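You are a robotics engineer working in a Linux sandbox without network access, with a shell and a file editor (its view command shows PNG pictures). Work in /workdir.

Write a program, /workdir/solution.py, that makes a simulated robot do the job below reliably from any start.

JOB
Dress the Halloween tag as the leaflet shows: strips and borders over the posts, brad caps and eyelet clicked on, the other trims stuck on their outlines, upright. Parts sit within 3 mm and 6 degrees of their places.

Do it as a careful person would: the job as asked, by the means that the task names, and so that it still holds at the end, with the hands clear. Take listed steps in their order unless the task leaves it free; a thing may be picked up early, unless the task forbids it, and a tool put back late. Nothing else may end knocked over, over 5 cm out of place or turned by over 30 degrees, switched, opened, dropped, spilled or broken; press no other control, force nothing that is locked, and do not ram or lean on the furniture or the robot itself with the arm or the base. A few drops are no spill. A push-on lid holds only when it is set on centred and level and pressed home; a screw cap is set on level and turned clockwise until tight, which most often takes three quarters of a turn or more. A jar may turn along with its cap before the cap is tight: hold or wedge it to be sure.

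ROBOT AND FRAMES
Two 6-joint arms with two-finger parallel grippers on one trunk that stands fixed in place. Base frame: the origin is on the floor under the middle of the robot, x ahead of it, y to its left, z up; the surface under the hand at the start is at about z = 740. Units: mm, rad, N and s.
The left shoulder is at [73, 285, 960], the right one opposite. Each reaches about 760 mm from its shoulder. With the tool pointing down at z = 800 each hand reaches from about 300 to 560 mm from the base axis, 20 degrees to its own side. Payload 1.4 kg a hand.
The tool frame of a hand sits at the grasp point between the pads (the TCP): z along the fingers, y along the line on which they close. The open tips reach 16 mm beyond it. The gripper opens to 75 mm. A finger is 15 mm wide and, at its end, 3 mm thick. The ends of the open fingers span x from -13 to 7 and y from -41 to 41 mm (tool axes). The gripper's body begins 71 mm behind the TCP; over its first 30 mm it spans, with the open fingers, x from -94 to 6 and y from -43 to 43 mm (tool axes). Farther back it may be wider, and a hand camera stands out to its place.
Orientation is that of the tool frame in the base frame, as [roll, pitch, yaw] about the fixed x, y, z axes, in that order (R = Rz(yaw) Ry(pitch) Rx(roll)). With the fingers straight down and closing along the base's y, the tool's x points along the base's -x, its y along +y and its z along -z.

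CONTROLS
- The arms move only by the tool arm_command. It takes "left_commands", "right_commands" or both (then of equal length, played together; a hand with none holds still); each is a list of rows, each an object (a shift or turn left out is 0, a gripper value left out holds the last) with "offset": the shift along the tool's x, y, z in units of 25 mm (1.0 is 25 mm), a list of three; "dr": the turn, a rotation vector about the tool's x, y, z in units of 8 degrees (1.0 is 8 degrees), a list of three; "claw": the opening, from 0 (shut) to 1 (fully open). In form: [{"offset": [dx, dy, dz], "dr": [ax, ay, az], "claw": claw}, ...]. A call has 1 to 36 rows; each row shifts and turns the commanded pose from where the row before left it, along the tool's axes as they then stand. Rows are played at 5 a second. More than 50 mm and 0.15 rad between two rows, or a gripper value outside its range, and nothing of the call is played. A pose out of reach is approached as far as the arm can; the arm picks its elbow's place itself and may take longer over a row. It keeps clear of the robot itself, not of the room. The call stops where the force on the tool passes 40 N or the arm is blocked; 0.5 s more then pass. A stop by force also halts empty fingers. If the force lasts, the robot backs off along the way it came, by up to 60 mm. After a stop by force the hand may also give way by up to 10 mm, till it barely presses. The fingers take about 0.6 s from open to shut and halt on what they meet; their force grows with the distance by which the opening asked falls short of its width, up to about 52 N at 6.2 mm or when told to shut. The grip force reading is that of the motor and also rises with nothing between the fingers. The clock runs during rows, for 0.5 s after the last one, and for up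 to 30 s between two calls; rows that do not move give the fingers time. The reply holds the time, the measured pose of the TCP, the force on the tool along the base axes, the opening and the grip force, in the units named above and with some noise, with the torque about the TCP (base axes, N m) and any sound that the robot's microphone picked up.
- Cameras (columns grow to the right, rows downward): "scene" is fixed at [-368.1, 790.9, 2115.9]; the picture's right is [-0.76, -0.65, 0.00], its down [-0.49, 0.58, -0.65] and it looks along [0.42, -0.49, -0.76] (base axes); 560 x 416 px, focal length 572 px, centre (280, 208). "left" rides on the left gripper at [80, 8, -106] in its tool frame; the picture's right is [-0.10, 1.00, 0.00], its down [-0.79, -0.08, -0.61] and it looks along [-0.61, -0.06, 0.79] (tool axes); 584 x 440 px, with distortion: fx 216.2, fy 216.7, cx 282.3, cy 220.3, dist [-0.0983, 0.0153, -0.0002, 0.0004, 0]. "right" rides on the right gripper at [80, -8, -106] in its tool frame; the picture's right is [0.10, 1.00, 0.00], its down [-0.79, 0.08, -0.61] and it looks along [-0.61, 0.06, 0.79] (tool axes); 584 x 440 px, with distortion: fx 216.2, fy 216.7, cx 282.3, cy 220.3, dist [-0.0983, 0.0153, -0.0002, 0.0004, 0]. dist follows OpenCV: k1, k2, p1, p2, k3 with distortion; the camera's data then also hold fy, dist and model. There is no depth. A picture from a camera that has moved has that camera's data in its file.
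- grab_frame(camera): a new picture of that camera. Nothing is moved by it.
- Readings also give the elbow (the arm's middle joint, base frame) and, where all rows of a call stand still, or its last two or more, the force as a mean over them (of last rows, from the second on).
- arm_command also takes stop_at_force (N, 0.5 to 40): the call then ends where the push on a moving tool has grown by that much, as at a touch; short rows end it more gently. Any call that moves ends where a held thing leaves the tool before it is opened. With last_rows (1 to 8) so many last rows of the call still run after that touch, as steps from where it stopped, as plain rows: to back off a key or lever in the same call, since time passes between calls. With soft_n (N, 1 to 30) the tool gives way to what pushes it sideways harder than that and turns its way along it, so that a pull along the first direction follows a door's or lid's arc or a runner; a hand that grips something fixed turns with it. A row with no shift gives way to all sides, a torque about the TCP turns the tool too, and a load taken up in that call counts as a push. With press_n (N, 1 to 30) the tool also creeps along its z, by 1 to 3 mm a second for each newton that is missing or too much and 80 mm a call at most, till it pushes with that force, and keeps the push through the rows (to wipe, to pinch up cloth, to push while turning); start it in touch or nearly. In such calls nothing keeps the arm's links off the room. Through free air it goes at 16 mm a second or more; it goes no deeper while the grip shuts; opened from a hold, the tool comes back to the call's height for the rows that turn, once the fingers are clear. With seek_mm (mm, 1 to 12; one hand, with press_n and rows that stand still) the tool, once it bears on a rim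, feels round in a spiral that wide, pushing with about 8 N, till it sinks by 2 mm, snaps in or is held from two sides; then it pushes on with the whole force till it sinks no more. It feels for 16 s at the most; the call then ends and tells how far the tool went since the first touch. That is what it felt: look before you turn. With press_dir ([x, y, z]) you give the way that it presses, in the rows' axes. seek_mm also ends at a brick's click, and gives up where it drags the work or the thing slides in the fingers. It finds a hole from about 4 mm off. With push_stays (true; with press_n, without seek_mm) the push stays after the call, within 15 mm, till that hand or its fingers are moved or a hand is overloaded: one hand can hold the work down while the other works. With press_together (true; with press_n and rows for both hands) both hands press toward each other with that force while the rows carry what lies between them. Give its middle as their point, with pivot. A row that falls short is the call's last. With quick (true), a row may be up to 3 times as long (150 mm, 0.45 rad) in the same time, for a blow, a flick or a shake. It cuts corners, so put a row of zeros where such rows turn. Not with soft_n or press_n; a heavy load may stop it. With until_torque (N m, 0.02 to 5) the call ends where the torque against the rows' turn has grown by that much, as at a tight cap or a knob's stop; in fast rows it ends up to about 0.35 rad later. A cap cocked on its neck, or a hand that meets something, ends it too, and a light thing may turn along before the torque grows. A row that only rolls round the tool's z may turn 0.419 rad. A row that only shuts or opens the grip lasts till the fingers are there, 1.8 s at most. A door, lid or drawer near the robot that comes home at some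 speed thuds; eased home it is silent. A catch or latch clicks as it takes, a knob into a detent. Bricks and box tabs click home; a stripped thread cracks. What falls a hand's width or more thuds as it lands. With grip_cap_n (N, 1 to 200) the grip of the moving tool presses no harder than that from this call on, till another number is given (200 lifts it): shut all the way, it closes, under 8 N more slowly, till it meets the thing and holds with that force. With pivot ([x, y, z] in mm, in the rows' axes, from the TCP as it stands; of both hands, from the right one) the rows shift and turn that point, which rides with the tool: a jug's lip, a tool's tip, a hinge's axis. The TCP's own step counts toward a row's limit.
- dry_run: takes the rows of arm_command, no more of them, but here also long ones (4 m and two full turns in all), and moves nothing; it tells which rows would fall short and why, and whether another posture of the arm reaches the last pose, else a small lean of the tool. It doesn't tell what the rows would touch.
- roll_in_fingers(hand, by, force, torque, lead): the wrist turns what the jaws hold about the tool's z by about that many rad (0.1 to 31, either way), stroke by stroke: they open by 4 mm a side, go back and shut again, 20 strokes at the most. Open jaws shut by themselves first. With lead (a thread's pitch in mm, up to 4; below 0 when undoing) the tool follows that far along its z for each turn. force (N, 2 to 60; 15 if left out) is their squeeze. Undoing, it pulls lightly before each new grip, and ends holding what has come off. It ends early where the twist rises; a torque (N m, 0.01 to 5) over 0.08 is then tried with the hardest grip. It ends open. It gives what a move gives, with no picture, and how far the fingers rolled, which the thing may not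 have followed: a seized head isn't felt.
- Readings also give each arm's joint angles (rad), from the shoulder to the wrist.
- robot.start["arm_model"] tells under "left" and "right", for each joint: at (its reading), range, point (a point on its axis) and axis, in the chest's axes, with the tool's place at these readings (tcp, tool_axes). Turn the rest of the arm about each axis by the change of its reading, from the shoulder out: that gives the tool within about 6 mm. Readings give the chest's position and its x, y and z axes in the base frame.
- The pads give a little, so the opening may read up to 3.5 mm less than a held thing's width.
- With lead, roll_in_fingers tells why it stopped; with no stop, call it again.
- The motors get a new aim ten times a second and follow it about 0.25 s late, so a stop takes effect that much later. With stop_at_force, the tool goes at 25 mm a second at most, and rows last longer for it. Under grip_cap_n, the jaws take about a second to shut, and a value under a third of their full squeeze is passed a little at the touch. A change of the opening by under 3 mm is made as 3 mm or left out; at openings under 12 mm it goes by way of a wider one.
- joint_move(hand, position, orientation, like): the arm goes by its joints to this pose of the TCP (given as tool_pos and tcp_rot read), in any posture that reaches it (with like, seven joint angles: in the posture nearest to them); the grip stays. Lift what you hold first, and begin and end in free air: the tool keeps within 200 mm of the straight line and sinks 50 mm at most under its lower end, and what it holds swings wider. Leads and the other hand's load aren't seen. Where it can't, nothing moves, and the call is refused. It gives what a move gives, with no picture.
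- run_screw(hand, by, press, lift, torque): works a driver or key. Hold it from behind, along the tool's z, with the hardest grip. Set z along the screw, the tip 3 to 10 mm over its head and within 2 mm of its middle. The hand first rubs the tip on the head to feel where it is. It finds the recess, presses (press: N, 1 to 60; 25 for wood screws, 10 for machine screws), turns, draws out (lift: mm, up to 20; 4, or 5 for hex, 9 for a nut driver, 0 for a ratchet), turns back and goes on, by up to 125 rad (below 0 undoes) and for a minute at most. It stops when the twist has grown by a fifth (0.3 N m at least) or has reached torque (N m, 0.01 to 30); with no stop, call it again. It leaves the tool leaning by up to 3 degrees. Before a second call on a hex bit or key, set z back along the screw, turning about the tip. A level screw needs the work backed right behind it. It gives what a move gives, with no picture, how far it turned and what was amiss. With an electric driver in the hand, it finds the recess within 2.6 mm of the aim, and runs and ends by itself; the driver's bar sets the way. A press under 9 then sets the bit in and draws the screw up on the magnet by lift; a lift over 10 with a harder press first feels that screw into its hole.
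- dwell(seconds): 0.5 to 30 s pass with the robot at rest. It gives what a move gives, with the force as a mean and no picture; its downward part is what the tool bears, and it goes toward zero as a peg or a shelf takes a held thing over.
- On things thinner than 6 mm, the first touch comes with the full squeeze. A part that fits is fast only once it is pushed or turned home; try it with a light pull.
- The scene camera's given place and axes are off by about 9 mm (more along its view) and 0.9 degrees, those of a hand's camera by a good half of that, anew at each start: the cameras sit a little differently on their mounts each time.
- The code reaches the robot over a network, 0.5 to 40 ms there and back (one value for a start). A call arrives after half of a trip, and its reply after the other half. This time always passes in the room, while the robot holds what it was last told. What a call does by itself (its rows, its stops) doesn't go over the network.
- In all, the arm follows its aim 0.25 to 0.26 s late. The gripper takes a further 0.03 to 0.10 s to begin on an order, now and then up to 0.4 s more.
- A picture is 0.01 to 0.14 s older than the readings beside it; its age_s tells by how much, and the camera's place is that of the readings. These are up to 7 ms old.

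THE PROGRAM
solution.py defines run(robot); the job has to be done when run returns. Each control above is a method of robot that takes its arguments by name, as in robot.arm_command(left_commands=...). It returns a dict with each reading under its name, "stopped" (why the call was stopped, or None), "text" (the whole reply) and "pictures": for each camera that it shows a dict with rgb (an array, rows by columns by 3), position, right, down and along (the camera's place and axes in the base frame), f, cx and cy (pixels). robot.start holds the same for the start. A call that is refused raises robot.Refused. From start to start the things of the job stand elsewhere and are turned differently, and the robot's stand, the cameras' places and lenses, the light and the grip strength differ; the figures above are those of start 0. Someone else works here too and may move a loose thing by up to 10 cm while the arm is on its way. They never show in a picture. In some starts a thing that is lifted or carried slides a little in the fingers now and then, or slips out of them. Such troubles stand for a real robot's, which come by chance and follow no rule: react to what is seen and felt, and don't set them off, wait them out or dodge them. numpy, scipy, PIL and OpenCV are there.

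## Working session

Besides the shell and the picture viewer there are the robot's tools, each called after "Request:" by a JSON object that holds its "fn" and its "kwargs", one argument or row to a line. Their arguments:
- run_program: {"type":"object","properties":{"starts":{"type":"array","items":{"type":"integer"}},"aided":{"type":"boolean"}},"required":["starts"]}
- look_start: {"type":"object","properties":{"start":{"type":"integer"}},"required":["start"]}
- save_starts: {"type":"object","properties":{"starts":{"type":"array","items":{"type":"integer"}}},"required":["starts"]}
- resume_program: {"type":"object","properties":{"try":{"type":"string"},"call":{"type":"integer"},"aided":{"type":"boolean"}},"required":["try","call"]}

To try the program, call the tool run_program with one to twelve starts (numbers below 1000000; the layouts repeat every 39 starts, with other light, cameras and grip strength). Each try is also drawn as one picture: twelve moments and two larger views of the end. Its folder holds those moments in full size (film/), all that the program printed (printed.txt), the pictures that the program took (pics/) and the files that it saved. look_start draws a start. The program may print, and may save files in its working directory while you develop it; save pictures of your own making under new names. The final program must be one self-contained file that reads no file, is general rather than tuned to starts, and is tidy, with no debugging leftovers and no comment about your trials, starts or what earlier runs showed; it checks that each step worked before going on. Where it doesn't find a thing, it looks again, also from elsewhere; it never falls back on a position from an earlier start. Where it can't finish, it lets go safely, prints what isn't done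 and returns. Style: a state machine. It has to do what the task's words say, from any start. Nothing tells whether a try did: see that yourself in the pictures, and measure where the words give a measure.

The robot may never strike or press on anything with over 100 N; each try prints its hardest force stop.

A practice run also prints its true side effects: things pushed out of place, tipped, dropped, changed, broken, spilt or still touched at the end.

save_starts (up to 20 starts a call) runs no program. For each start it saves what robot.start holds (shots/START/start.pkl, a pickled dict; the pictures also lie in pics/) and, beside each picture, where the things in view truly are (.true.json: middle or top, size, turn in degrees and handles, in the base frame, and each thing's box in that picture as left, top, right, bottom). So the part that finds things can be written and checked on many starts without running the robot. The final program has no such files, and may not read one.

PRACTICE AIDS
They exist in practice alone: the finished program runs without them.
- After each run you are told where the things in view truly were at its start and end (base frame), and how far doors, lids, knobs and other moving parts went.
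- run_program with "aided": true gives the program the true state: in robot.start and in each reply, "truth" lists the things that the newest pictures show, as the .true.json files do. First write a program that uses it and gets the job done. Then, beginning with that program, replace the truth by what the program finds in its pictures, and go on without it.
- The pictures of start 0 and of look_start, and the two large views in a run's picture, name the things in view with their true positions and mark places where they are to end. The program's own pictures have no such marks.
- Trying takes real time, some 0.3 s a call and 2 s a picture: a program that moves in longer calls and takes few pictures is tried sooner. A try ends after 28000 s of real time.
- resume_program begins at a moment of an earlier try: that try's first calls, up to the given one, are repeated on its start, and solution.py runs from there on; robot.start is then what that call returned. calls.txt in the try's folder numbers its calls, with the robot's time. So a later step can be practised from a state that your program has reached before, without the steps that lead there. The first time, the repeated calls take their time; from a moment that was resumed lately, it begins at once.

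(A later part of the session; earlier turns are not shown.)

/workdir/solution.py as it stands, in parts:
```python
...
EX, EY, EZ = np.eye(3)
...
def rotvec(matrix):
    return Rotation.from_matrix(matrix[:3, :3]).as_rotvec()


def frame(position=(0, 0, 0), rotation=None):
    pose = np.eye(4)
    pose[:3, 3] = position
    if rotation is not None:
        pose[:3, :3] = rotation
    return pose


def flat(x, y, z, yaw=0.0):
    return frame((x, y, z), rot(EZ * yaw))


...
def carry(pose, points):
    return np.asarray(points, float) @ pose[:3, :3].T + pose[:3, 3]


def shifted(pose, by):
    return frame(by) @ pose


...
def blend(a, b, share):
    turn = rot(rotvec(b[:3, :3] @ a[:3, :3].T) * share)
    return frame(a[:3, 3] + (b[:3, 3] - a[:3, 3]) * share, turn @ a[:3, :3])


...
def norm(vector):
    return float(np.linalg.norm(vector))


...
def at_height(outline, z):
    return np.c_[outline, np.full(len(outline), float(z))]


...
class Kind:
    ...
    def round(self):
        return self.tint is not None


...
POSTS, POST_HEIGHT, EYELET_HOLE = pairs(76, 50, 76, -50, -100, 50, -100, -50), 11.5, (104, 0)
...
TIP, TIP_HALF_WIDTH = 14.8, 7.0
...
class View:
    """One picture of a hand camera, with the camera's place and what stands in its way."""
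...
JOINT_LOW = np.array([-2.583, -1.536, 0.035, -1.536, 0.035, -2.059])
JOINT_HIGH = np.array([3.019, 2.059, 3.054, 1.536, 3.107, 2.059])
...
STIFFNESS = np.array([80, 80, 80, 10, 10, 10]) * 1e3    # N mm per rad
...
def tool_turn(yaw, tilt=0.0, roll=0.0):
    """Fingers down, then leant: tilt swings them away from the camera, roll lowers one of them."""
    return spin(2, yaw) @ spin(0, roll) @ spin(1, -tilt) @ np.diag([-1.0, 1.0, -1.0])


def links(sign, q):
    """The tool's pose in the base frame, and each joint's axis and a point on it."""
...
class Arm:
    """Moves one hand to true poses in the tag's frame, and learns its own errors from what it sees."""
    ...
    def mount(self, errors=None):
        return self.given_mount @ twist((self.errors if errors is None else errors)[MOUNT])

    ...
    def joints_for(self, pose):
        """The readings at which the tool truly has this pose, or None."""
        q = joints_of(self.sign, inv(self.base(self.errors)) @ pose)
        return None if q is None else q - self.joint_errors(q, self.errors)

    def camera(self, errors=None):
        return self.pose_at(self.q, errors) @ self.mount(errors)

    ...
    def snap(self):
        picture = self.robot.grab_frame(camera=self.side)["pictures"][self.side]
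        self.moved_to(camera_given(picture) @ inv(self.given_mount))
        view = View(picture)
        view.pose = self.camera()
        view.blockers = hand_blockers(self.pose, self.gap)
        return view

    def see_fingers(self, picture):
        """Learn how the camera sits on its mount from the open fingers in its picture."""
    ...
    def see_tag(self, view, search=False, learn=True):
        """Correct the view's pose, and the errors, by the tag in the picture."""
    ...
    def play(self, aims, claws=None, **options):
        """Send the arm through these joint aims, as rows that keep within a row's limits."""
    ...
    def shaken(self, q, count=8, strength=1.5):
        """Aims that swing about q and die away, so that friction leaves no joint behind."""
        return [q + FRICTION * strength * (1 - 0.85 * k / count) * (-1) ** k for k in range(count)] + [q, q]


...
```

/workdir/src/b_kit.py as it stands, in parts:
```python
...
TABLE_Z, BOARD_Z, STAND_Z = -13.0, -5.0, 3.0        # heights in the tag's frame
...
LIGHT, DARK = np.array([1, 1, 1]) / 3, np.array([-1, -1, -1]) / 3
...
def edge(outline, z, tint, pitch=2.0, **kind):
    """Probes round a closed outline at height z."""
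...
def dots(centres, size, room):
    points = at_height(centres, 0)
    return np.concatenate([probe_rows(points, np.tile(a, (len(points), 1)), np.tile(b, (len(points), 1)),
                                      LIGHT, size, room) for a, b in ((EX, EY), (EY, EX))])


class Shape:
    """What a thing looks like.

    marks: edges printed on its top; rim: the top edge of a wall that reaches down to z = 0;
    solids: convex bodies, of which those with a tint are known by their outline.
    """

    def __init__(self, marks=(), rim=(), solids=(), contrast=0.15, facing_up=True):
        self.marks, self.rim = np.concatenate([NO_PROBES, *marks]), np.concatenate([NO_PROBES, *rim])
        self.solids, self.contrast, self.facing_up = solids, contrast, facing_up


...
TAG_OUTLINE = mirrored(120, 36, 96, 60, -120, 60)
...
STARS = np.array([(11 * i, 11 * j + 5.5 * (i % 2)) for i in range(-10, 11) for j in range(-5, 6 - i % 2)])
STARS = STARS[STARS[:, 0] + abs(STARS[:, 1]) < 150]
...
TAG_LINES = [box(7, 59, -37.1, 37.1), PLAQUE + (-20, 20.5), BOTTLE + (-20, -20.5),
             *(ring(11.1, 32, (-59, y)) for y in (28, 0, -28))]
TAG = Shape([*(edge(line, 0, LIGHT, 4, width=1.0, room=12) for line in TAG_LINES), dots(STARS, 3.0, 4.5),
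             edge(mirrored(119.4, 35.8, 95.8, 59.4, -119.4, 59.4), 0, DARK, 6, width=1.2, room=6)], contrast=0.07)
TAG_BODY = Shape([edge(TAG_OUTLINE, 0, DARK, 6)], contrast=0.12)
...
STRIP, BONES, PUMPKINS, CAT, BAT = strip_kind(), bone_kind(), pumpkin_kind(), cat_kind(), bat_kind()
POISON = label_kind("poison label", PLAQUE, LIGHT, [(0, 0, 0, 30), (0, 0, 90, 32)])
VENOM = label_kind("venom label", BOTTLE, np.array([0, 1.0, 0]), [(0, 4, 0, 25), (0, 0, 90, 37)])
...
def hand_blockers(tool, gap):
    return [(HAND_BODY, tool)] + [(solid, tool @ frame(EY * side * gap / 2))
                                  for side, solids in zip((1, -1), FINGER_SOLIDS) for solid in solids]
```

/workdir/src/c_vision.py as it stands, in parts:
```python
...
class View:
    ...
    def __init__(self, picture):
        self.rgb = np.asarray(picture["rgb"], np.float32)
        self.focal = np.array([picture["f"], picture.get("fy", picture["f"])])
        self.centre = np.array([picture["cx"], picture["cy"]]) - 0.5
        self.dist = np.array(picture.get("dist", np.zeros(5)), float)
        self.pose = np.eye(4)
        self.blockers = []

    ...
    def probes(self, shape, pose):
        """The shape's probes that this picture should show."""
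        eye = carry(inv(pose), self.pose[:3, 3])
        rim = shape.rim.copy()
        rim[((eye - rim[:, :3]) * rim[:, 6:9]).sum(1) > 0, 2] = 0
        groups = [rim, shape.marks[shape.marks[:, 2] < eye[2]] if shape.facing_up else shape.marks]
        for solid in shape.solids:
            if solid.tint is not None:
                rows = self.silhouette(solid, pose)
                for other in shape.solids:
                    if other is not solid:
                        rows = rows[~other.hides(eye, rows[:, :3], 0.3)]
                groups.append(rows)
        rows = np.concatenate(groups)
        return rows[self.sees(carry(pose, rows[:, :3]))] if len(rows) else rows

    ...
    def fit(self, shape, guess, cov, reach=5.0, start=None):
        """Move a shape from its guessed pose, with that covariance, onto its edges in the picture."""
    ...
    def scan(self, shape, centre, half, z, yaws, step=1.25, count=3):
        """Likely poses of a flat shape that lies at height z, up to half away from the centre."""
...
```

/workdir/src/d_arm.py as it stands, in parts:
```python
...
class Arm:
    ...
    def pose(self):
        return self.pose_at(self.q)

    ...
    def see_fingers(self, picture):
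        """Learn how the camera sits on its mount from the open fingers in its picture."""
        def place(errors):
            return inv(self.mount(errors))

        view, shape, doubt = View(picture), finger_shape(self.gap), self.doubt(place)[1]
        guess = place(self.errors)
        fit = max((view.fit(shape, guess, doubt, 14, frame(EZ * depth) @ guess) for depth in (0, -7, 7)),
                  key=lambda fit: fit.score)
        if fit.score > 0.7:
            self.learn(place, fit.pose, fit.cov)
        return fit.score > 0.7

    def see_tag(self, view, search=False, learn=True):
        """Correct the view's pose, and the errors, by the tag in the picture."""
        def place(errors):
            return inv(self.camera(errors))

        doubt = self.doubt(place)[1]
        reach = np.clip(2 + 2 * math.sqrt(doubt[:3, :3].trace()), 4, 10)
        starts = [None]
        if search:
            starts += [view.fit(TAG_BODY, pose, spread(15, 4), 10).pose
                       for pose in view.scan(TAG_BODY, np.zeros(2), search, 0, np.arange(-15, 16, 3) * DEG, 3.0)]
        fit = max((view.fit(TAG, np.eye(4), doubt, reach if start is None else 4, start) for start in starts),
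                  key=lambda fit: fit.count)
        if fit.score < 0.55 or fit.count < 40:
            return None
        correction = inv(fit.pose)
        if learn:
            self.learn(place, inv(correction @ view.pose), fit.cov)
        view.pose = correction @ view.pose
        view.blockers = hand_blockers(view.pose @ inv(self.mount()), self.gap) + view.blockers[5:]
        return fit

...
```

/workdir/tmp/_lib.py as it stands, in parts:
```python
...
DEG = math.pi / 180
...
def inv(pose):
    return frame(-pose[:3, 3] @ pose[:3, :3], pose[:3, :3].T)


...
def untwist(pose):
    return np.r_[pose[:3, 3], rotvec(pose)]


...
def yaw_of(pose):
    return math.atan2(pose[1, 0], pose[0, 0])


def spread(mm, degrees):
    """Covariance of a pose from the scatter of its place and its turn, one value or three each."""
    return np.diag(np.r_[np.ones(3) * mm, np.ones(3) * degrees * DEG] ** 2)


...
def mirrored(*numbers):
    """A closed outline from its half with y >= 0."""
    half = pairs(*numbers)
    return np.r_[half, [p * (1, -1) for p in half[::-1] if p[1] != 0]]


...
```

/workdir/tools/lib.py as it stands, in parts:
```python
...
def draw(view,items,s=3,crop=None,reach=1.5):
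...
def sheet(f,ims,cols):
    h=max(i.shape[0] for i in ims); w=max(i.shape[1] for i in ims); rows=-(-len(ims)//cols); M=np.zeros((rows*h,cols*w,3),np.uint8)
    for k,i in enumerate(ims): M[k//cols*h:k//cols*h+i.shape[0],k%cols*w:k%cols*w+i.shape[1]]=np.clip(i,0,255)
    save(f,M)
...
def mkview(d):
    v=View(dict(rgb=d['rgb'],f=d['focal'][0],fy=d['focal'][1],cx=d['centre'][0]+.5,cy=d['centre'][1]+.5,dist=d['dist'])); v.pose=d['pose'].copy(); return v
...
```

```bash
cd /workdir && cat runs/013_start0/printed.txt | head -70
```

```text
tiny
[[ 0.   0.1  0.1  0.1  0.1  0.1  0.1  0.1]
 [-0.1 -0.5 -0.5 -0.5 -0.5 -0.5 -0.5 -0.5]
 [-0.3  0.4  0.4  0.4  0.4  0.4  0.4  0.4]
 [ 0.3  0.1  0.1  0.1  0.1  0.1  0.1  0.1]
 [ 0.   0.   0.   0.   0.   0.   0.   0. ]
 [ 0.   0.1  0.1  0.1  0.1  0.1  0.1  0.1]
 [ 0.  -0.1 -0.1 -0.1 -0.1 -0.1 -0.1 -0.1]
 [-0.  -0.  -0.  -0.  -0.  -0.  -0.  -0. ]
 [ 0.1  0.1  0.1  0.1  0.1  0.1  0.1  0.1]]
0.1
[[ 0.   0.   0.  -0.2 -0.2 -1.4 -0.5 -0.6]
 [ 0.   0.   0.  -0.1 -0.2 -1.2 -1.1 -0.7]
 [ 0.   0.   0.   0.7  0.4  1.7  1.5  0.9]
 [ 0.   0.   0.  -0.5 -0.2 -0.5 -0.4 -0.1]
 [ 0.   0.   0.  -0.  -0.  -0.4 -0.1 -0.1]
 [ 0.   0.   0.  -0.2 -0.2 -1.4 -0.4 -0.5]
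 [ 0.   0.   0.  -0.  -0.   0.1 -0.1 -0. ]
 [ 0.   0.   0.   0.1  0.1  0.7  0.3  0.3]
 [ 0.   0.   0.  -0.1  0.   0.1  0.1  0.1]]
0.5
[[ 0.2  0.2  0.1  0.3  0.3  0.3  0.3  0.3]
 [-1.9 -1.9 -1.5 -1.2 -1.2 -1.2 -1.2 -1.2]
 [ 3.5  3.5  3.1  3.   3.   3.   3.   3. ]
 [-3.5 -3.5 -3.6 -3.8 -3.8 -3.8 -3.8 -3.8]
 [ 0.   0.   0.   0.1  0.1  0.1  0.1  0.1]
 [ 0.2  0.2  0.1  0.3  0.3  0.3  0.3  0.3]
 [-0.  -0.   0.1  0.1  0.1  0.1  0.1  0.1]
 [-0.1 -0.1 -0.1 -0.2 -0.2 -0.2 -0.2 -0.2]
 [ 0.   0.  -0.1 -0.2 -0.2 -0.2 -0.2 -0.2]]
same
[[  0.2   1.    1.8   1.6   0.8   0.8   0.5   1.2]
 [-16.4 -17.8 -19.3 -15.3 -15.8 -15.9 -14.2 -14.6]
 [ -0.5   0.2   0.4  -2.   -5.9  -5.1  -7.1  -9.2]
 [  2.9   3.5   4.9   8.3   7.7   5.    9.4   9.8]
 [  0.3  -0.1   0.2   0.1  -0.1  -0.1   0.1  -0. ]
 [  1.1  -0.    0.8   0.6  -0.2  -0.2   0.5   0.2]
 [  0.7   0.3  -0.1  -0.5   0.8   1.2   0.7   1. ]
 [ -0.5  -0.7  -0.9  -0.6  -0.9  -1.1  -0.7  -1.2]
 [  7.4   7.8   8.4   7.2   8.5   8.4   8.1   8.8]]
same slow
[[-1.6 -0.6 -0.9 -1.1  0.3  0.1  0.2 -0.1]
 [-0.1  0.8 -2.2 -1.1 -1.  -3.8 -3.8 -0.5]
 [ 2.1  3.1  6.   5.1  2.6  8.   7.8  0.9]
 [-2.   0.1 -1.8  0.  -1.5 -4.2 -6.   3.6]
 [-0.2  0.1  0.  -0.   0.1  0.3  0.6  0.5]
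 [-0.6  0.4  0.1 -0.1  0.3  1.1  2.2  1.8]
 [ 0.3 -0.7 -0.7 -0.9 -0.3 -0.8 -0.4 -0.9]
 [ 0.7  0.7  0.9  1.1  0.   0.4  0.1  0.6]
 [-0.5 -1.2 -0.6 -0.9 -0.2 -0.4 -0.3 -0.1]]
down 1
[[  1.8   0.6   0.5   0.2   0.6   1.8   1.2   1.3   2.1   0.7   0.5   0.5]
 [ -1.2   2.8   3.9   8.8   8.4  10.   13.5  13.1  12.8  17.2  17.8  22.2]
 [  2.6   3.1   4.    3.4   6.2   7.4   6.6   7.3  10.5   9.9  11.5  10. ]
 [ -7.4 -10.  -16.  -16.2 -20.6 -23.5 -24.1 -24.4 -30.3 -31.1 -36.3 -36.3]
 [ -0.1  -0.1  -0.2  -0.2   0.1  -0.1   0.    0.1   0.   -0.1  -0.2  -0.2]
 [ -0.2  -0.4  -0.5  -0.8   0.5  -0.2   0.2   0.3   0.1  -0.3  -0.5  -0.5]
 [  0.6   1.    2.    1.9   2.1   2.    2.2   2.1   2.4   2.7   3.4   3.4]
 [ -1.3  -0.9  -1.4  -1.2  -1.5  -2.1  -1.9  -1.9  -2.5  -1.9  -2.2  -2.2]
 [  0.   -1.9  -2.5  -4.5  -5.   -6.   -7.3  -7.3  -7.9  -9.7 -10.3 -11.9]]
```

```bash
cd /workdir && python3 - <<'E'
import re
s=open('src/b_kit.py').read()
s=s.replace('''TAG = Shape([*(edge(line, 0, LIGHT, 4, width=1.0, room=12) for line in TAG_LINES), dots(STARS, 3.0, 4.5),
             edge(mirrored(119.4, 35.8, 95.8, 59.4, -119.4, 59.4), 0, DARK, 6, width=1.2, room=6)], contrast=0.07)''',
'''TAG = Shape([*(edge(line, 0, LIGHT, 4, width=1.0, room=12) for line in TAG_LINES), dots(STARS, 3.0, 4.5)],
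            [edge(TAG_OUTLINE, 0, DARK, 6)], contrast=0.07, foot=BOARD_Z)''')
s=s.replace('''def __init__(self, marks=(), rim=(), solids=(), contrast=0.15, facing_up=True):''','''def __init__(self, marks=(), rim=(), solids=(), contrast=0.15, facing_up=True, foot=0.0):''')
s=s.replace('''self.solids, self.contrast, self.facing_up = solids, contrast, facing_up''','''self.solids, self.contrast, self.facing_up, self.foot = solids, contrast, facing_up, foot''')
s=s.replace("reaches down to z = 0;","reaches down to the foot;")
open('src/b_kit.py','w').write(s)
s=open('src/c_vision.py').read()
s=s.replace(".sum(1) > 0, 2] = 0",".sum(1) > 0, 2] = shape.foot")
open('src/c_vision.py','w').write(s)
s=open('src/d_arm.py').read()
s=s.replace("fit.score > 0.7","fit.score > 0.45").replace("fit.score < 0.55","fit.score < 0.4")
open('src/d_arm.py','w').write(s)
E
cat > tools/t5.py <<'E'
exec(open('/workdir/tools/lib.py').read())
class Rb: pass
HOME={STRIP.name:(0,105),BONES.name:(35,230),PUMPKINS.name:(100,230),CAT.name:(-40,230),BAT.name:(-124,230),POISON.name:(95,-190),VENOM.name:(95,-270)}
L=pickle.load(open('runs/009_start0/log.pkl','rb'))
ims=[]
for d in [d for d in L if d['tag']=='claw'][:1]+[d for d in L if d['tag']=='cal'][-3:-2]+[d for d in L if d['tag']=='sees'][:1]:
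    v=mkview(d); v.blockers=hand_blockers(v.pose@inv(d['mount']),d['gap']); items=[(TAG,np.eye(4))]
    f=v.fit(TAG,np.eye(4),spread(2,1)); print('tag',f.score,untwist(f.pose))
    for k in (STRIP,BONES,PUMPKINS,CAT,BAT,POISON,VENOM):
        t=time.time(); c=v.scan(k.shape,np.zeros(2),330,3,np.arange(-12,13,4)*DEG); t=time.time()-t
        for p in c:
            f=v.fit(k.shape,p,spread((4,4,1),(1,1,5)),4); print('%-15s %.1fs'%(k.name,t),p[:2,3],'->',f.pose[:3,3],'%.1f'%(yaw_of(f.pose)/DEG),'%.2f'%f.score,f.count)
            if f.score>.5: items.append((k.shape,f.pose))
    ims.append(draw(v,items,3,(0,0,584,250)))
sheet('tmp/a.png',ims[:2],1)
E
python3 tools/t5.py
```

```text
tag 0.9183055975794251 [-0.03 -0.    0.07 -0.   -0.   -0.  ]
strip           0.4s [  -1.25 -102.5 ] -> [  -0.75 -102.75    3.72] -1.0 0.88 95
strip           0.4s [  0.   106.25] -> [ -0.1  105.09   3.16] 0.0 0.59 81
strip           0.4s [  32.5 -102.5] -> [  34.04 -102.9     4.02] -1.4 0.62 84
bone border     0.6s [ 33.75 230.  ] -> [ 34.83 229.93   3.26] -0.1 0.89 214
bone border     0.6s [ 33.75 257.5 ] -> [ 34.03 256.77   4.24] 1.9 0.49 117
bone border     0.6s [ 32.5  203.75] -> [ 34.88 203.02   2.99] -0.4 0.48 116
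pumpkin border  0.5s [ 36.25 230.  ] -> [ 37.73 229.69   2.56] -1.3 0.41 87
pumpkin border  0.5s [ 97.5 230. ] -> [ 99.2  229.79   3.93] -0.7 0.74 119
pumpkin border  0.5s [ 36.25 242.5 ] -> [ 37.73 244.47   2.92] -2.2 0.21 45
cat picture     0.5s [-40. 230.] -> [-40.32 229.68   4.22] -0.0 0.93 191
bat             0.2s [  76.25 -175.  ] -> [  79.03 -176.85    3.43] -0.3 0.49 35
bat             0.2s [ 82.5  258.75] -> [ 85.62 258.88   3.1 ] -3.9 0.49 35
bat             0.2s [ 22.5 220. ] -> [ 24.44 220.75   3.06] -4.9 0.31 22
poison label    0.2s [-23.75  27.5 ] -> [-24.31  28.87   5.38] 0.2 1.00 79
poison label    0.2s [  95. -190.] -> [  94.83 -189.8     3.21] -1.2 0.97 77
poison label    0.2s [-23.75  -2.5 ] -> [-22.71  -3.56   2.1 ] -1.3 0.39 31
venom label     0.3s [  95. -270.] -> [  95.26 -270.68    2.71] 1.3 0.85 64
venom label     0.3s [-23.75 -11.25] -> [-23.97  -9.97   4.92] 0.1 0.81 61
venom label     0.3s [  96.25 -188.75] -> [  96.5  -189.26    3.31] 7.8 0.57 43
tag 0.9216524216524217 [-0.05 -0.04  0.16  0.    0.    0.  ]
strip           0.3s [  0.   103.75] -> [ -0.2  104.76   3.53] 0.0 0.93 135
strip           0.3s [   0. -105.] -> [  -1.55 -103.87    3.96] -0.5 0.89 94
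strip           0.3s [  42.5  -103.75] -> [  42.75 -104.21    4.52] -0.5 0.58 85
bone border     0.5s [-98.75  -2.5 ] -> [-99.09  -0.91   1.39] 0.6 0.13 32
bone border     0.5s [101.25 220.  ] -> [102.98 218.72   3.07] -5.1 0.30 39
pumpkin border  0.4s [-105.   -5.] -> [-105.49   -4.25    3.26] -0.2 0.25 50
pumpkin border  0.4s [ 96.25 228.75] -> [ 99.49 228.7    3.42] -0.6 0.76 65
pumpkin border  0.4s [71.25 -2.5 ] -> [73.68 -1.04  1.46] -1.9 0.33 69
cat picture     0.5s [-40.   228.75] -> [-39.82 230.56   3.24] -0.3 0.70 109
cat picture     0.5s [30. -5.] -> [28.9  -4.98  2.19] 1.5 0.21 44
bat             0.1s [-123.75  227.5 ] -> [-124.83  232.75    3.25] -3.2 0.50 36
bat             0.1s [ 266.25 -141.25] -> [ 266.14 -141.02    3.12] 2.0 0.50 36
bat             0.1s [  73.75 -185.  ] -> [  76.68 -187.29    3.12] 5.1 0.28 20
poison label    0.1s [  93.75 -190.  ] -> [  94.55 -190.09    2.38] -0.5 1.00 79
poison label    0.1s [-23.75  15.  ] -> [-24.48  14.28   5.79] 0.1 1.00 79
poison label    0.1s [-23.75 -15.  ] -> [-23.33 -15.16   2.29] -0.7 0.28 22
venom label     0.2s [-23.75 -23.75] -> [-24.07 -24.18   5.2 ] 0.8 0.84 63
venom label     0.2s [  95.   -188.75] -> [  94.93 -190.97    3.7 ] 6.9 0.35 26
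venom label     0.2s [-60.    18.75] -> [-58.52  15.68   2.79] 12.1 0.24 18
tag 0.8945908460471568 [-0.04 -0.15  0.26  0.    0.    0.  ]
strip           0.3s [  -1.25 -106.25] -> [  -0.61 -104.91    2.98] 0.0 0.82 127
strip           0.3s [  0.   103.75] -> [  0.17 105.11   3.02] 0.8 0.92 134
strip           0.3s [  11.25 -107.5 ] -> [  10.56 -104.62    2.25] -0.5 0.58 90
bone border     0.5s [316.25 -30.  ] -> [318.37 -28.88   3.06] -3.2 0.46 58
bone border     0.5s [310.   -56.25] -> [317.1  -52.65   4.18] 1.7 0.45 45
pumpkin border  0.4s [-102.5     1.25] -> [-103.65    5.72    3.57] -0.3 0.32 66
pumpkin border  0.4s [320.  -37.5] -> [322.36 -36.11   3.25] -0.4 0.31 38
cat picture     0.5s [ 33.75 -32.5 ] -> [ 33.42 -32.14   2.53] 1.4 0.17 35
bat             0.2s [256.25  71.25] -> [258.29  71.01   3.22] -6.5 0.31 22
bat             0.2s [-122.5  225. ] -> [-124.56  231.66    3.8 ] 1.6 0.67 48
bat             0.2s [ 85.   171.25] -> [ 85.77 172.74   3.14] 4.7 0.54 39
poison label    0.2s [-21.25   8.75] -> [-21.41   7.74   4.58] 0.9 0.92 73
poison label    0.2s [-21.25 -20.  ] -> [-20.7  -20.45   2.73] -1.0 0.44 35
poison label    0.2s [-51.25 233.75] -> [-48.77 232.17   2.79] -2.0 0.51 40
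venom label     0.2s [-21.25 -30.  ] -> [-21.21 -30.53   4.02] 2.3 0.64 48
venom label     0.2s [-58.75  12.5 ] -> [-58.45  15.06   2.23] -2.5 0.48 36
venom label     0.2s [-57.5  -13.75] -> [-58.08 -10.8    3.13] 6.3 0.49 37
```

View /workdir/tmp/a.png

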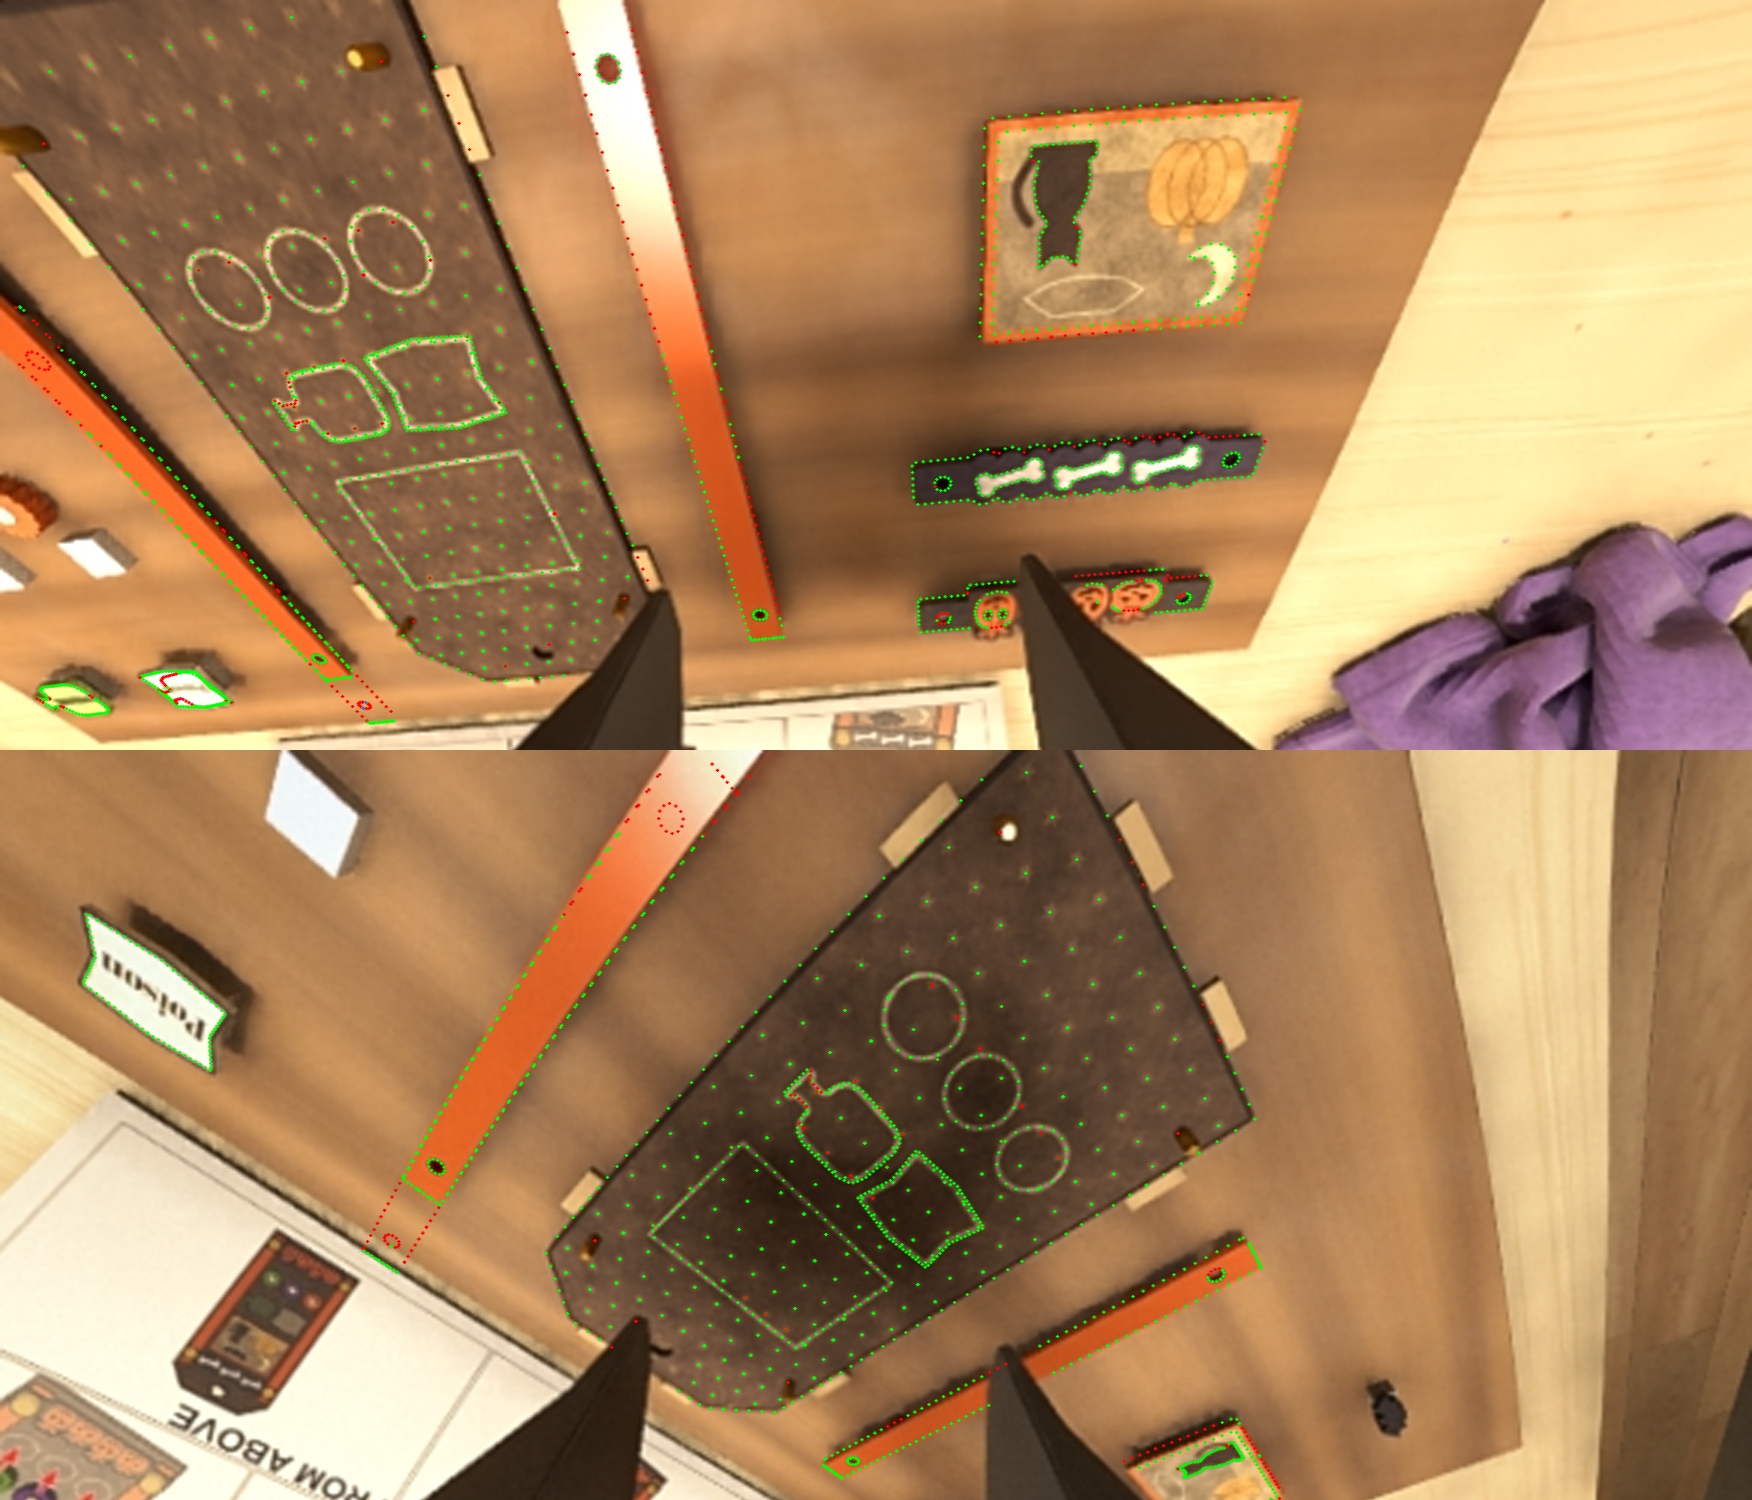

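```bash
cd /workdir && cat > dev/x1.py <<'E'


import pickle, time
np.set_printoptions(precision=2,suppress=True,linewidth=200)
LOG=[]
LAG=np.array([3.5,13,5,5,6,5])*1e-3
def rec(arm,view,tag,**k):
    LOG.append(dict(side=arm.side,tag=tag,rgb=view.rgb.astype(np.uint8),focal=view.focal,centre=view.centre,dist=view.dist,pose=view.pose.copy(),q=arm.q.copy(),aim=arm.aim.copy(),gap=arm.gap,tool=arm.pose,mount=arm.mount(),reply={k:v for k,v in arm.reply.items() if k not in('pictures','arm_model')},**k))
def look(arm,tag,search=False,learn=True,extra=(),**k):
    v=arm.snap(); v.blockers+=list(extra); before=v.pose.copy(); f=arm.see_tag(v,search,learn); rec(arm,v,tag,**k)
    print(' ',arm.side,tag,'tag %.2f %d'%(f.score,f.count) if f else 'no tag',arm.pose[:3,3],'corr',(v.pose@inv(arm.mount()))[:3,3]-(before@inv(arm.mount()))[:3,3]); return v
def P(p,yaw=0,tilt=0,roll=0): return frame(p,tool_turn(yaw*DEG,tilt*DEG,roll*DEG))
def move(arm,pose,claw=None,shake=False,via=None):
    poses=[]; a=arm.pose
    if via is not None:
        poses=[shifted(a,EZ*max(0,via-a[2,3])),shifted(pose,EZ*max(0,via-pose[2,3]))]
    aims=[]
    for b in poses+[pose]:
        n=int(max(norm(b[:3,3]-a[:3,3])/25,norm(rotvec(inv(a)@b))/.11))+1
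        aims+=[arm.joints_for(blend(a,b,(k+1)/n)) for k in range(n)]; a=b
    if any(q is None or (q<JOINT_LOW).any() or (q>JOINT_HIGH).any() for q in aims): raise RuntimeError('no ik %s'%pose[:3,3])
    aims+=arm.shaken(aims[-1]) if shake else aims[-1:]
    ok=arm.play(aims,[claw]*len(aims))
    if not ok: print('STOP',arm.reply['stopped'])
    if shake: arm.aim=arm.q.copy()
    return ok
def steer(arm,pose,side=.7,up=.8,tries=6,pts=((0,0,TIP),)):
    for k in range(tries+1):
        e=carry(arm.pose,pts)-carry(pose,pts)
        if np.linalg.norm(e[:,:2],axis=1).max()<side and abs(e[:,2]).max()<up or k==tries: break
        goal=arm.joints_for(pose); miss=goal-arm.q; aim=arm.aim+miss; least=goal+np.clip(miss/2e-3,-1,1)*LAG*.9
        aim=np.where(abs(miss)<1e-3,(arm.aim+goal)/2,np.where((least-aim)*miss>0,least,aim))
        arm.play([(arm.aim+aim)/2,aim])
    print('   steer',k,e.round(1).tolist())
def sink(arm,pose,pitch=1.5):
    a=arm.pose; n=int(norm(pose[:3,3]-a[:3,3])/pitch)+2; goal=arm.joints_for(pose); lag=np.clip((goal-arm.q)/3e-3,-1,1)*LAG
    arm.play([arm.joints_for(blend(a,pose,(k+1)/n))+lag*min(1,(k+1)/2) for k in range(n)])
def claw(arm,gap,rows=3,**k):
    arm.play([arm.aim]*rows,[gap]*rows,**k); print('   claw',gap,'->',arm.gap,arm.squeeze,arm.reply['stopped'],sound(arm))
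def sound(arm):
    return [l for l in arm.reply['text'].split('\n') if not l.startswith(('left_','right_','t:','chest','truth'))]
def push(arm,forces,q=None):
    q=arm.q.copy() if q is None else q; T,ax,pt=links(arm.sign,q); Jv=np.cross(ax,carry(T,(0,0,10))-pt)
    ok=arm.play([q+Jv@(-EZ*F)/STIFFNESS for F in forces]); print('   push',forces[-1],arm.pose[:3,3],arm.reply[arm.side+'_force'],arm.gap,arm.reply['stopped'],sound(arm)); return q
def truth(arm,name):
    for t in arm.robot.grab_frame(camera=arm.side).get('truth',[]):
        if name in t['name']: print('   TRUE',t['name'],np.array(t['centre'])-ORIGIN,t['yaw'],t['tilt'])
def tipdrop(R): return max((R@(x,y,TIP))[2]*-1 for x in (-7,7) for y in (0,))
def wake(arm,robot):
    arm.see_fingers(robot.start['pictures'][arm.side]); s=-arm.sign
    v=View(robot.start['pictures'][arm.side]); v.pose=arm.camera(); v.blockers=hand_blockers(arm.pose,75); print('first',arm.see_tag(v,200) is not None)
def calib(arm):
    s=-arm.sign
    for k,(p,y,t,r) in enumerate((((-20,30*s,110),-30*s,10,0),((-10,20*s,60),-75*s,15,0),((0,40*s,50),0,20,0),((-40,10*s,50),-40*s,-10,15))):
        move(arm,P(p,y,t,r),shake=True); look(arm,'cal',search=60 if k<2 else False)
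def park(arm): move(arm,P((-150,-440*arm.sign,190),0,10),via=70)
E
cat > dev/e7.py <<'E'
ORIGIN=np.array([390,-15,753])
def do(arm,kind,home,target,yaw,tilt,grip,tipz,posts=False,name=''):
    print('==',kind.name); gx,gy,_,width=grip
    R=tool_turn(yaw*DEG,tilt*DEG); G=frame(np.array([gx,gy,tipz+tipdrop(R)])-R@(0,0,TIP)*(1,1,0),R)
    pose=flat(*home,3)
    move(arm,shifted(pose@G,EZ*22),claw=width+14,shake=True,via=45)
    v=look(arm,'over '+name); f=v.fit(kind.shape,pose,spread((4,4,1),(1,1,3)),6); print('  part',f.score,untwist(f.pose)*[1,1,1,57,57,57]); pose=flat(*f.pose[:2,3],3,yaw_of(f.pose))
    sink(arm,pose@G,2.5); steer(arm,pose@G,1.2,.6)
    v=look(arm,'at '+name); f=v.fit(kind.shape,pose,spread((2,2,1),(1,1,2)),4); print('  part',f.score,untwist(f.pose)*[1,1,1,57,57,57])
    before=arm.pose; claw(arm,0,5,grip_cap_n=15); print('   moved by grip',arm.pose[:3,3]-before[:3,3])
    held=inv(arm.pose)@f.pose
    for k in range(2):
        if k==0: move(arm,shifted(arm.pose,EZ*20))
        else: move(arm,shifted(target,EZ*(20 if posts else 12))@inv(held),shake=True,via=40)
        v=look(arm,'held '+name); f=v.fit(kind.shape,v.pose@inv(arm.mount())@held,spread(2,2),6); new=arm.mount()@inv(v.pose)@f.pose
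        print('  held',f.score,untwist(inv(held)@new)*[1,1,1,57,57,57],'sd',np.sqrt(np.diag(f.cov))*[1,1,1,57,57,57]); held=new
    pts=carry(held,at_height(kind.outline[::max(1,len(kind.outline)//4)],0))
    hover=shifted(target,EZ*((POST_HEIGHT-target[2,3]+2) if posts else 2.5))
    sink(arm,hover@inv(held)); steer(arm,hover@inv(held),.9,1.2,8,pts)
    v=look(arm,'hover '+name); f=v.fit(kind.shape,v.pose@inv(arm.mount())@held,spread(1,1),3); held=arm.mount()@inv(v.pose)@f.pose; print('  at',untwist(inv(hover)@f.pose)*[1,1,1,57,57,57])
    steer(arm,hover@inv(held),.7,1.2,8,pts)
    sink(arm,shifted(target,EZ*(1 if posts else -1))@inv(held),1.0); print('  down',untwist(inv(target)@arm.pose@held)*[1,1,1,57,57,57],sound(arm))
    look(arm,'down '+name,learn=False)
    if not posts:
        q=push(arm,[2,4,4]); push(arm,[8,8],q); push(arm,[4,1,1],q)
    claw(arm,width+7); move(arm,shifted(arm.pose,EZ*35)); v=look(arm,'after '+name); f=v.fit(kind.shape,target,spread(2,2),6); print('  final',f.score,untwist(inv(target)@f.pose)*[1,1,1,57,57,57]); truth(arm,name)
def run(robot):
    L,R=Arm(robot,'left'),Arm(robot,'right')
    try:
        wake(L,robot); wake(R,robot); park(L); calib(R)
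        do(R,STRIP,(0,-105),flat(-12,-50,0),0,8,STRIP.grips[0],-0.5,True,'strip')
        park(R); calib(L)
        do(L,STRIP,(0,105),flat(-12,50,0),0,8,STRIP.grips[0],-0.5,True,'strip')
        do(L,BONES,(35,230),flat(76,0,3),-90,8,BONES.grips[0],-1,True,'bone')
        do(L,PUMPKINS,(100,230),flat(-100,0,3),-90,0,PUMPKINS.grips[0],-1,True,'pumpkin')
        do(L,CAT,(-40,230),flat(33,0,0),-90,8,CAT.grips[0],1.5,False,'cat')
        do(L,BAT,(-124,230),flat(48.7,-10,5),-90,8,BAT.grips[0],2,False,'bat')
        park(L)
        do(R,POISON,(95,-190),flat(-20,20.5,0),90,8,POISON.grips[0],2,False,'poison')
        do(R,VENOM,(95,-270),flat(-20,-20.5,0),90,8,VENOM.grips[0],2,False,'venom')
    finally:
        pickle.dump(LOG,open('log.pkl','wb'))
E
cat src/*.py dev/x1.py dev/e7.py > solution.py
```

```text
(no output)
```

Request:
{"fn": "run_program", "kwargs": {
  "starts": [0],
  "aided": true
}}

```text
start 0: the program crashed; ended at 134 s after 88 calls; force stops 1, the hardest at 40 N; side effects: tg bones is still touched; picture: runs/014_start0/film.png
truly, at the start (base frame, mm): glitter strip middle [390.0, 90.0, 757.0], turned -90.0 degrees; glitter strip middle [390.0, -120.0, 757.0], turned -90.0 degrees; pumpkin border middle [490.0, 215.0, 757.0], turned -90.0 degrees; bone border middle [425.0, 215.0, 757.0], turned -90.0 degrees; cat picture middle [350.0, 215.0, 759.0], turned -90.0 degrees; poison label middle [485.0, -205.0, 760.0], turned -90.0 degrees; venom label middle [485.0, -285.0, 760.0], turned -90.0 degrees; paper rosette middle [383.0, -196.0, 755.0], turned -39.0 degrees; paper rosette middle [352.0, -312.0, 755.0], turned -60.0 degrees; paper rosette middle [395.0, -284.0, 755.0], turned -72.0 degrees; chipboard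 bat middle [266.0, 215.0, 760.0], turned -90.0 degrees; brad cap middle [284.0, -222.0, 754.0], turned 178.0 degrees; brad cap middle [287.0, -164.0, 754.0], turned 36.0 degrees; brad cap middle [333.0, -174.0, 754.0], turned 35.0 degrees; brad cap middle [313.0, -414.0, 746.0], turned 134.0 degrees; tufted eyelet middle [256.0, -314.0, 757.0], turned -168.0 degrees
truly, at the end (base frame, mm): glitter strip middle [378.0, 35.0, 754.0], turned -90.0 degrees; glitter strip middle [380.0, -60.0, 760.0], turned 179.0 degrees; pumpkin border middle [490.0, 215.0, 757.0], turned -90.0 degrees; bone border middle [421.0, 216.0, 775.0], turned -90.0 degrees; cat picture middle [350.0, 215.0, 759.0], turned -90.0 degrees; poison label middle [485.0, -205.0, 760.0], turned -90.0 degrees; venom label middle [485.0, -285.0, 760.0], turned -90.0 degrees; paper rosette middle [383.0, -196.0, 755.0], turned -39.0 degrees; paper rosette middle [352.0, -312.0, 755.0], turned -60.0 degrees; paper rosette middle [395.0, -284.0, 755.0], turned -72.0 degrees; chipboard bat middle [266.0, 215.0, 760.0], turned -90.0 degrees; brad cap middle [284.0, -222.0, 754.0], turned 178.0 degrees; brad cap middle [287.0, -164.0, 754.0], turned 36.0 degrees; brad cap middle [333.0, -174.0, 754.0], turned 35.0 degrees; brad cap middle [313.0, -414.0, 746.0], turned 134.0 degrees; tufted eyelet middle [257.0, -316.0, 757.0], turned -85.0 degrees
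.3, -0.4, 0.8], [0.3, -0.4, 0.7], [0.3, -0.6, 0.3]]
  left hover strip tag 0.66 343 [-15.61  48.36  24.58] corr [-0.56 -0.69  0.33]
  at [-0.13 -1.38  0.56 -0.15  0.65  0.02]
   steer 8 [[0.1, -0.6, -0.9], [0.1, -0.3, -0.3], [0.1, -0.3, -0.3], [0.1, -0.6, -0.9]]
  down [-0.5  -0.13  5.22 -0.05 -0.04 -0.06] ["left joints allow a turn about the tool's z of: [2.793, -1.396]", 'stops so far: 1, the hardest at 40 N']
  left down strip tag 0.72 365 [-16.18  49.72  15.49] corr [0.54 0.43 0.48]
   claw 21 -> 21.4 0.2 None ["left joints allow a turn about the tool's z of: [2.793, -1.396]", 'stops so far: 1, the hardest at 40 N']
  left after strip tag 0.76 433 [-18.22  48.85  42.41] corr [ 0.33 -0.14 -0.41]
  final 0.6618705035971223 [ 0.37 -1.48 -0.81 -0.3  -0.07 -0.35]
   TRUE glitter strip [-12.  50.   1.] -90.0 0
   TRUE glitter strip [-10. -45.   7.] 179.0 90
== bone border
  left over bone no tag [ 35.27 232.74  38.23] corr [0. 0. 0.]
  part 0.7916666666666666 [ 36.53 231.4    3.32   0.15  -0.01  -0.07]
   steer 1 [[0.4, -0.5, -0.2]]
  left at bone no tag [ 37.43 234.44  17.36] corr [0. 0. 0.]
  part 0.7541666666666667 [ 36.14 231.69   3.19   0.01  -0.09  -0.04]
   claw 0 -> 19.3 12.5 None ["left joints allow a turn about the tool's z of: [0.698, -3.491]", 'stops so far: 1, the hardest at 40 N']
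   moved by grip [-2.49 -1.8  -1.29]
  left held bone no tag [ 32.3  234.76  32.46] corr [0. 0. 0.]
  held 0.8110599078341014 [-1.2  -2.03  1.08 -0.13 -4.68 -0.08] sd [0.07 0.22 0.28 0.22 0.86 0.07]
Traceback (most recent call last):
  File "solution.py", line 829, in run
    do(L,BONES,(35,230),flat(76,0,3),-90,8,BONES.grips[0],-1,True,'bone')
    ~~^^^^^^^^^^^^^^^^^^^^^^^^^^^^^^^^^^^^^^^^^^^^^^^^^^^^^^^^^^^^^^^^^^^
  File "solution.py", line 809, in do
    else: move(arm,shifted(target,EZ*(20 if posts else 12))@inv(held),shake=True,via=40)
          ~~~~^^^^^^^^^^^^^^^^^^^^^^^^^^^^^^^^^^^^^^^^^^^^^^^^^^^^^^^^^^^^^^^^^^^^^^^^^^
  File "solution.py", line 760, in move
    if any(q is None or (q<JOINT_LOW).any() or (q>JOINT_HIGH).any() for q in aims): raise RuntimeError('no ik %s'%pose[:3,3])
                                                                                    ^^^^^^^^^^^^^^^^^^^^^^^^^^^^^^^^^^^^^^^^^
RuntimeError: no ik [76.99  2.95 34.77]
```

```bash
cd /workdir && cat runs/014_start0/printed.txt | cut -c1-200
```

```text
first True
first True
  right cal tag 0.93 660 [-13.93 -33.56 106.51] corr [ 5.66 -2.79 -2.13]
  right cal tag 0.91 617 [ -8.79 -19.39  62.74] corr [ 0.29 -0.62  0.35]
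  right cal tag 0.91 546 [ -0.9  -39.77  48.42] corr [-0.22  0.33 -0.07]
  right cal tag 0.92 475 [-36.94  -8.79  51.5 ] corr [ 1.46  1.36 -0.49]
== strip
  right over strip tag 0.92 578 [  -3.73 -104.84   39.42] corr [-0.59  0.34 -0.29]
  part 0.5323741007194245 [  -0.05 -105.04    3.26   -0.26   -0.01   -0.01]
   steer 2 [[-0.5, -0.1, -0.1]]
  right at strip tag 0.90 538 [  -1.74 -106.33   18.14] corr [ 0.57 -1.17 -0.16]
  part 0.5547445255474452 [  -0.15 -105.08    4.27    0.08    0.6     0.06]
   claw 0 -> 13.2 13.5 None ["right joints allow a turn about the tool's z of: [1.571, -2.618]"]
   moved by grip [1.1  0.87 1.15]
  right held strip tag 0.92 598 [  -2.78 -106.48   35.44] corr [-0.3   0.28  0.06]
  held 0.6727272727272727 [ 0.36 -0.7   3.2  -0.87 -0.7  -0.04] sd [0.07 0.07 0.51 1.11 0.28 0.05]
  right held strip tag 0.80 443 [-10.31 -50.42  33.64] corr [ 0.5  -0.65  0.21]
  held 0.5321100917431193 [-0.94 -0.14  8.61 -0.6   2.88  0.36] sd [0.15 0.07 0.35 1.13 0.18 0.04]
   steer 8 [[2.1, 1.6, -1.3], [2.1, 1.5, 0.5], [2.1, 1.5, 0.6], [2.1, 1.6, -1.2]]
  right hover strip tag 0.85 448 [-10.22 -46.28  16.85] corr [-0.86  2.09  0.08]
  at [ 2.52  3.1  -0.57  0.62  0.47  0.01]
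   steer 8 [[1.2, 1.8, -0.9], [1.2, 1.9, 0.2], [1.2, 1.9, 0.3], [1.2, 1.8, -0.8]]
  down [ 1.04  2.32 11.14  0.54 -0.37  0.06] ["right joints allow a turn about the tool's z of: [1.396, -2.793]", 'stops so far: 1, the hardest at 40 N']
  right down strip tag 0.85 447 [-11.29 -47.23  15.24] corr [-0.19  1.04  0.74]
   claw 21 -> 21.4 0.1 None ["right joints allow a turn about the tool's z of: [1.396, -2.793]", 'stops so far: 1, the hardest at 40 N']
  right after strip tag 0.86 495 [-16.41 -42.75  41.53] corr [-0.57  0.41 -0.1 ]
  final 0.4298245614035088 [ 0.54  0.32 -0.05  0.21  0.56  0.14]
   TRUE glitter strip [  0. 105.   4.] -90.0 0
   TRUE glitter strip [-10. -46.   7.] -167.0 90
  left cal tag 0.89 621 [-19.49  32.03 108.2 ] corr [0.56 0.69 1.11]
  left cal tag 0.85 557 [-10.75  21.97  58.09] corr [-0.88 -0.43 -0.18]
  left cal tag 0.83 492 [-0.31 39.6  49.39] corr [0.15 0.16 0.22]
  left cal tag 0.88 507 [-36.2    8.34  52.29] corr [ 1.56 -1.41 -0.25]
== strip
  left over strip tag 0.81 486 [ -4.84 107.26  35.82] corr [-0.34  0.53 -0.45]
  part 0.6187050359712231 [  0.09 105.72   3.08   0.55  -0.25  -0.01]
   steer 1 [[-0.1, -0.6, -0.6]]
  left at strip tag 0.80 441 [ -1.92 105.33  17.35] corr [0.42 0.29 0.23]
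  part 0.6764705882352942 [  0.04 106.35   3.86   0.44   0.38   0.29]
   claw 0 -> 13.4 14.0 None ["left joints allow a turn about the tool's z of: [2.618, -1.396]", 'stops so far: 1, the hardest at 40 N']
   moved by grip [-1.24  0.39 -1.53]
  left held strip tag 0.81 504 [ -7.87 108.49  29.82] corr [-0.93  0.   -1.  ]
  held 0.7 [-0.03 -0.19  1.99  0.09  0.94 -0.51] sd [0.1  0.07 0.5  1.42 0.29 0.06]
  left held strip tag 0.70 371 [-13.75  48.95  33.44] corr [0.53 0.28 0.54]
  held 0.65 [ 0.06  0.18 -0.41  1.12 -0.31 -0.13] sd [0.11 0.07 0.6  1.63 0.35 0.06]
   steer 1 [[0.3, -0.6, 0.4], [0.3, -0.4, 0.8], [0.3, -0.4, 0.7], [0.3, -0.6, 0.3]]
  left hover strip tag 0.66 343 [-15.61  48.36  24.58] corr [-0.56 -0.69  0.33]
  at [-0.13 -1.38  0.56 -0.15  0.65  0.02]
   steer 8 [[0.1, -0.6, -0.9], [0.1, -0.3, -0.3], [0.1, -0.3, -0.3], [0.1, -0.6, -0.9]]
  down [-0.5  -0.13  5.22 -0.05 -0.04 -0.06] ["left joints allow a turn about the tool's z of: [2.793, -1.396]", 'stops so far: 1, the hardest at 40 N']
  left down strip tag 0.72 365 [-16.18  49.72  15.49] corr [0.54 0.43 0.48]
   claw 21 -> 21.4 0.2 None ["left joints allow a turn about the tool's z of: [2.793, -1.396]", 'stops so far: 1, the hardest at 40 N']
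  left after strip tag 0.76 433 [-18.22  48.85  42.41] corr [ 0.33 -0.14 -0.41]
  final 0.6618705035971223 [ 0.37 -1.48 -0.81 -0.3  -0.07 -0.35]
   TRUE glitter strip [-12.  50.   1.] -90.0 0
   TRUE glitter strip [-10. -45.   7.] 179.0 90
== bone border
  left over bone no tag [ 35.27 232.74  38.23] corr [0. 0. 0.]
  part 0.7916666666666666 [ 36.53 231.4    3.32   0.15  -0.01  -0.07]
   steer 1 [[0.4, -0.5, -0.2]]
  left at bone no tag [ 37.43 234.44  17.36] corr [0. 0. 0.]
  part 0.7541666666666667 [ 36.14 231.69   3.19   0.01  -0.09  -0.04]
   claw 0 -> 19.3 12.5 None ["left joints allow a turn about the tool's z of: [0.698, -3.491]", 'stops so far: 1, the hardest at 40 N']
   moved by grip [-2.49 -1.8  -1.29]
  left held bone no tag [ 32.3  234.76  32.46] corr [0. 0. 0.]
  held 0.8110599078341014 [-1.2  -2.03  1.08 -0.13 -4.68 -0.08] sd [0.07 0.22 0.28 0.22 0.86 0.07]
Traceback (most recent call last):
  File "solution.py", line 829, in run
    do(L,BONES,(35,230),flat(76,0,3),-90,8,BONES.grips[0],-1,True,'bone')
    ~~^^^^^^^^^^^^^^^^^^^^^^^^^^^^^^^^^^^^^^^^^^^^^^^^^^^^^^^^^^^^^^^^^^^
  File "solution.py", line 809, in do
    else: move(arm,shifted(target,EZ*(20 if posts else 12))@inv(held),shake=True,via=40)
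          ~~~~^^^^^^^^^^^^^^^^^^^^^^^^^^^^^^^^^^^^^^^^^^^^^^^^^^^^^^^^^^^^^^^^^^^^^^^^^^
  File "solution.py", line 760, in move
    if any(q is None or (q<JOINT_LOW).any() or (q>JOINT_HIGH).any() for q in aims): raise RuntimeError('no ik %s'%pose[:3,3])
                                                                                    ^^^^^^^^^^^^^^^^^^^^^^^^^^^^^^^^^^^^^^^^^
RuntimeError: no ik [76.99  2.95 34.77]
```

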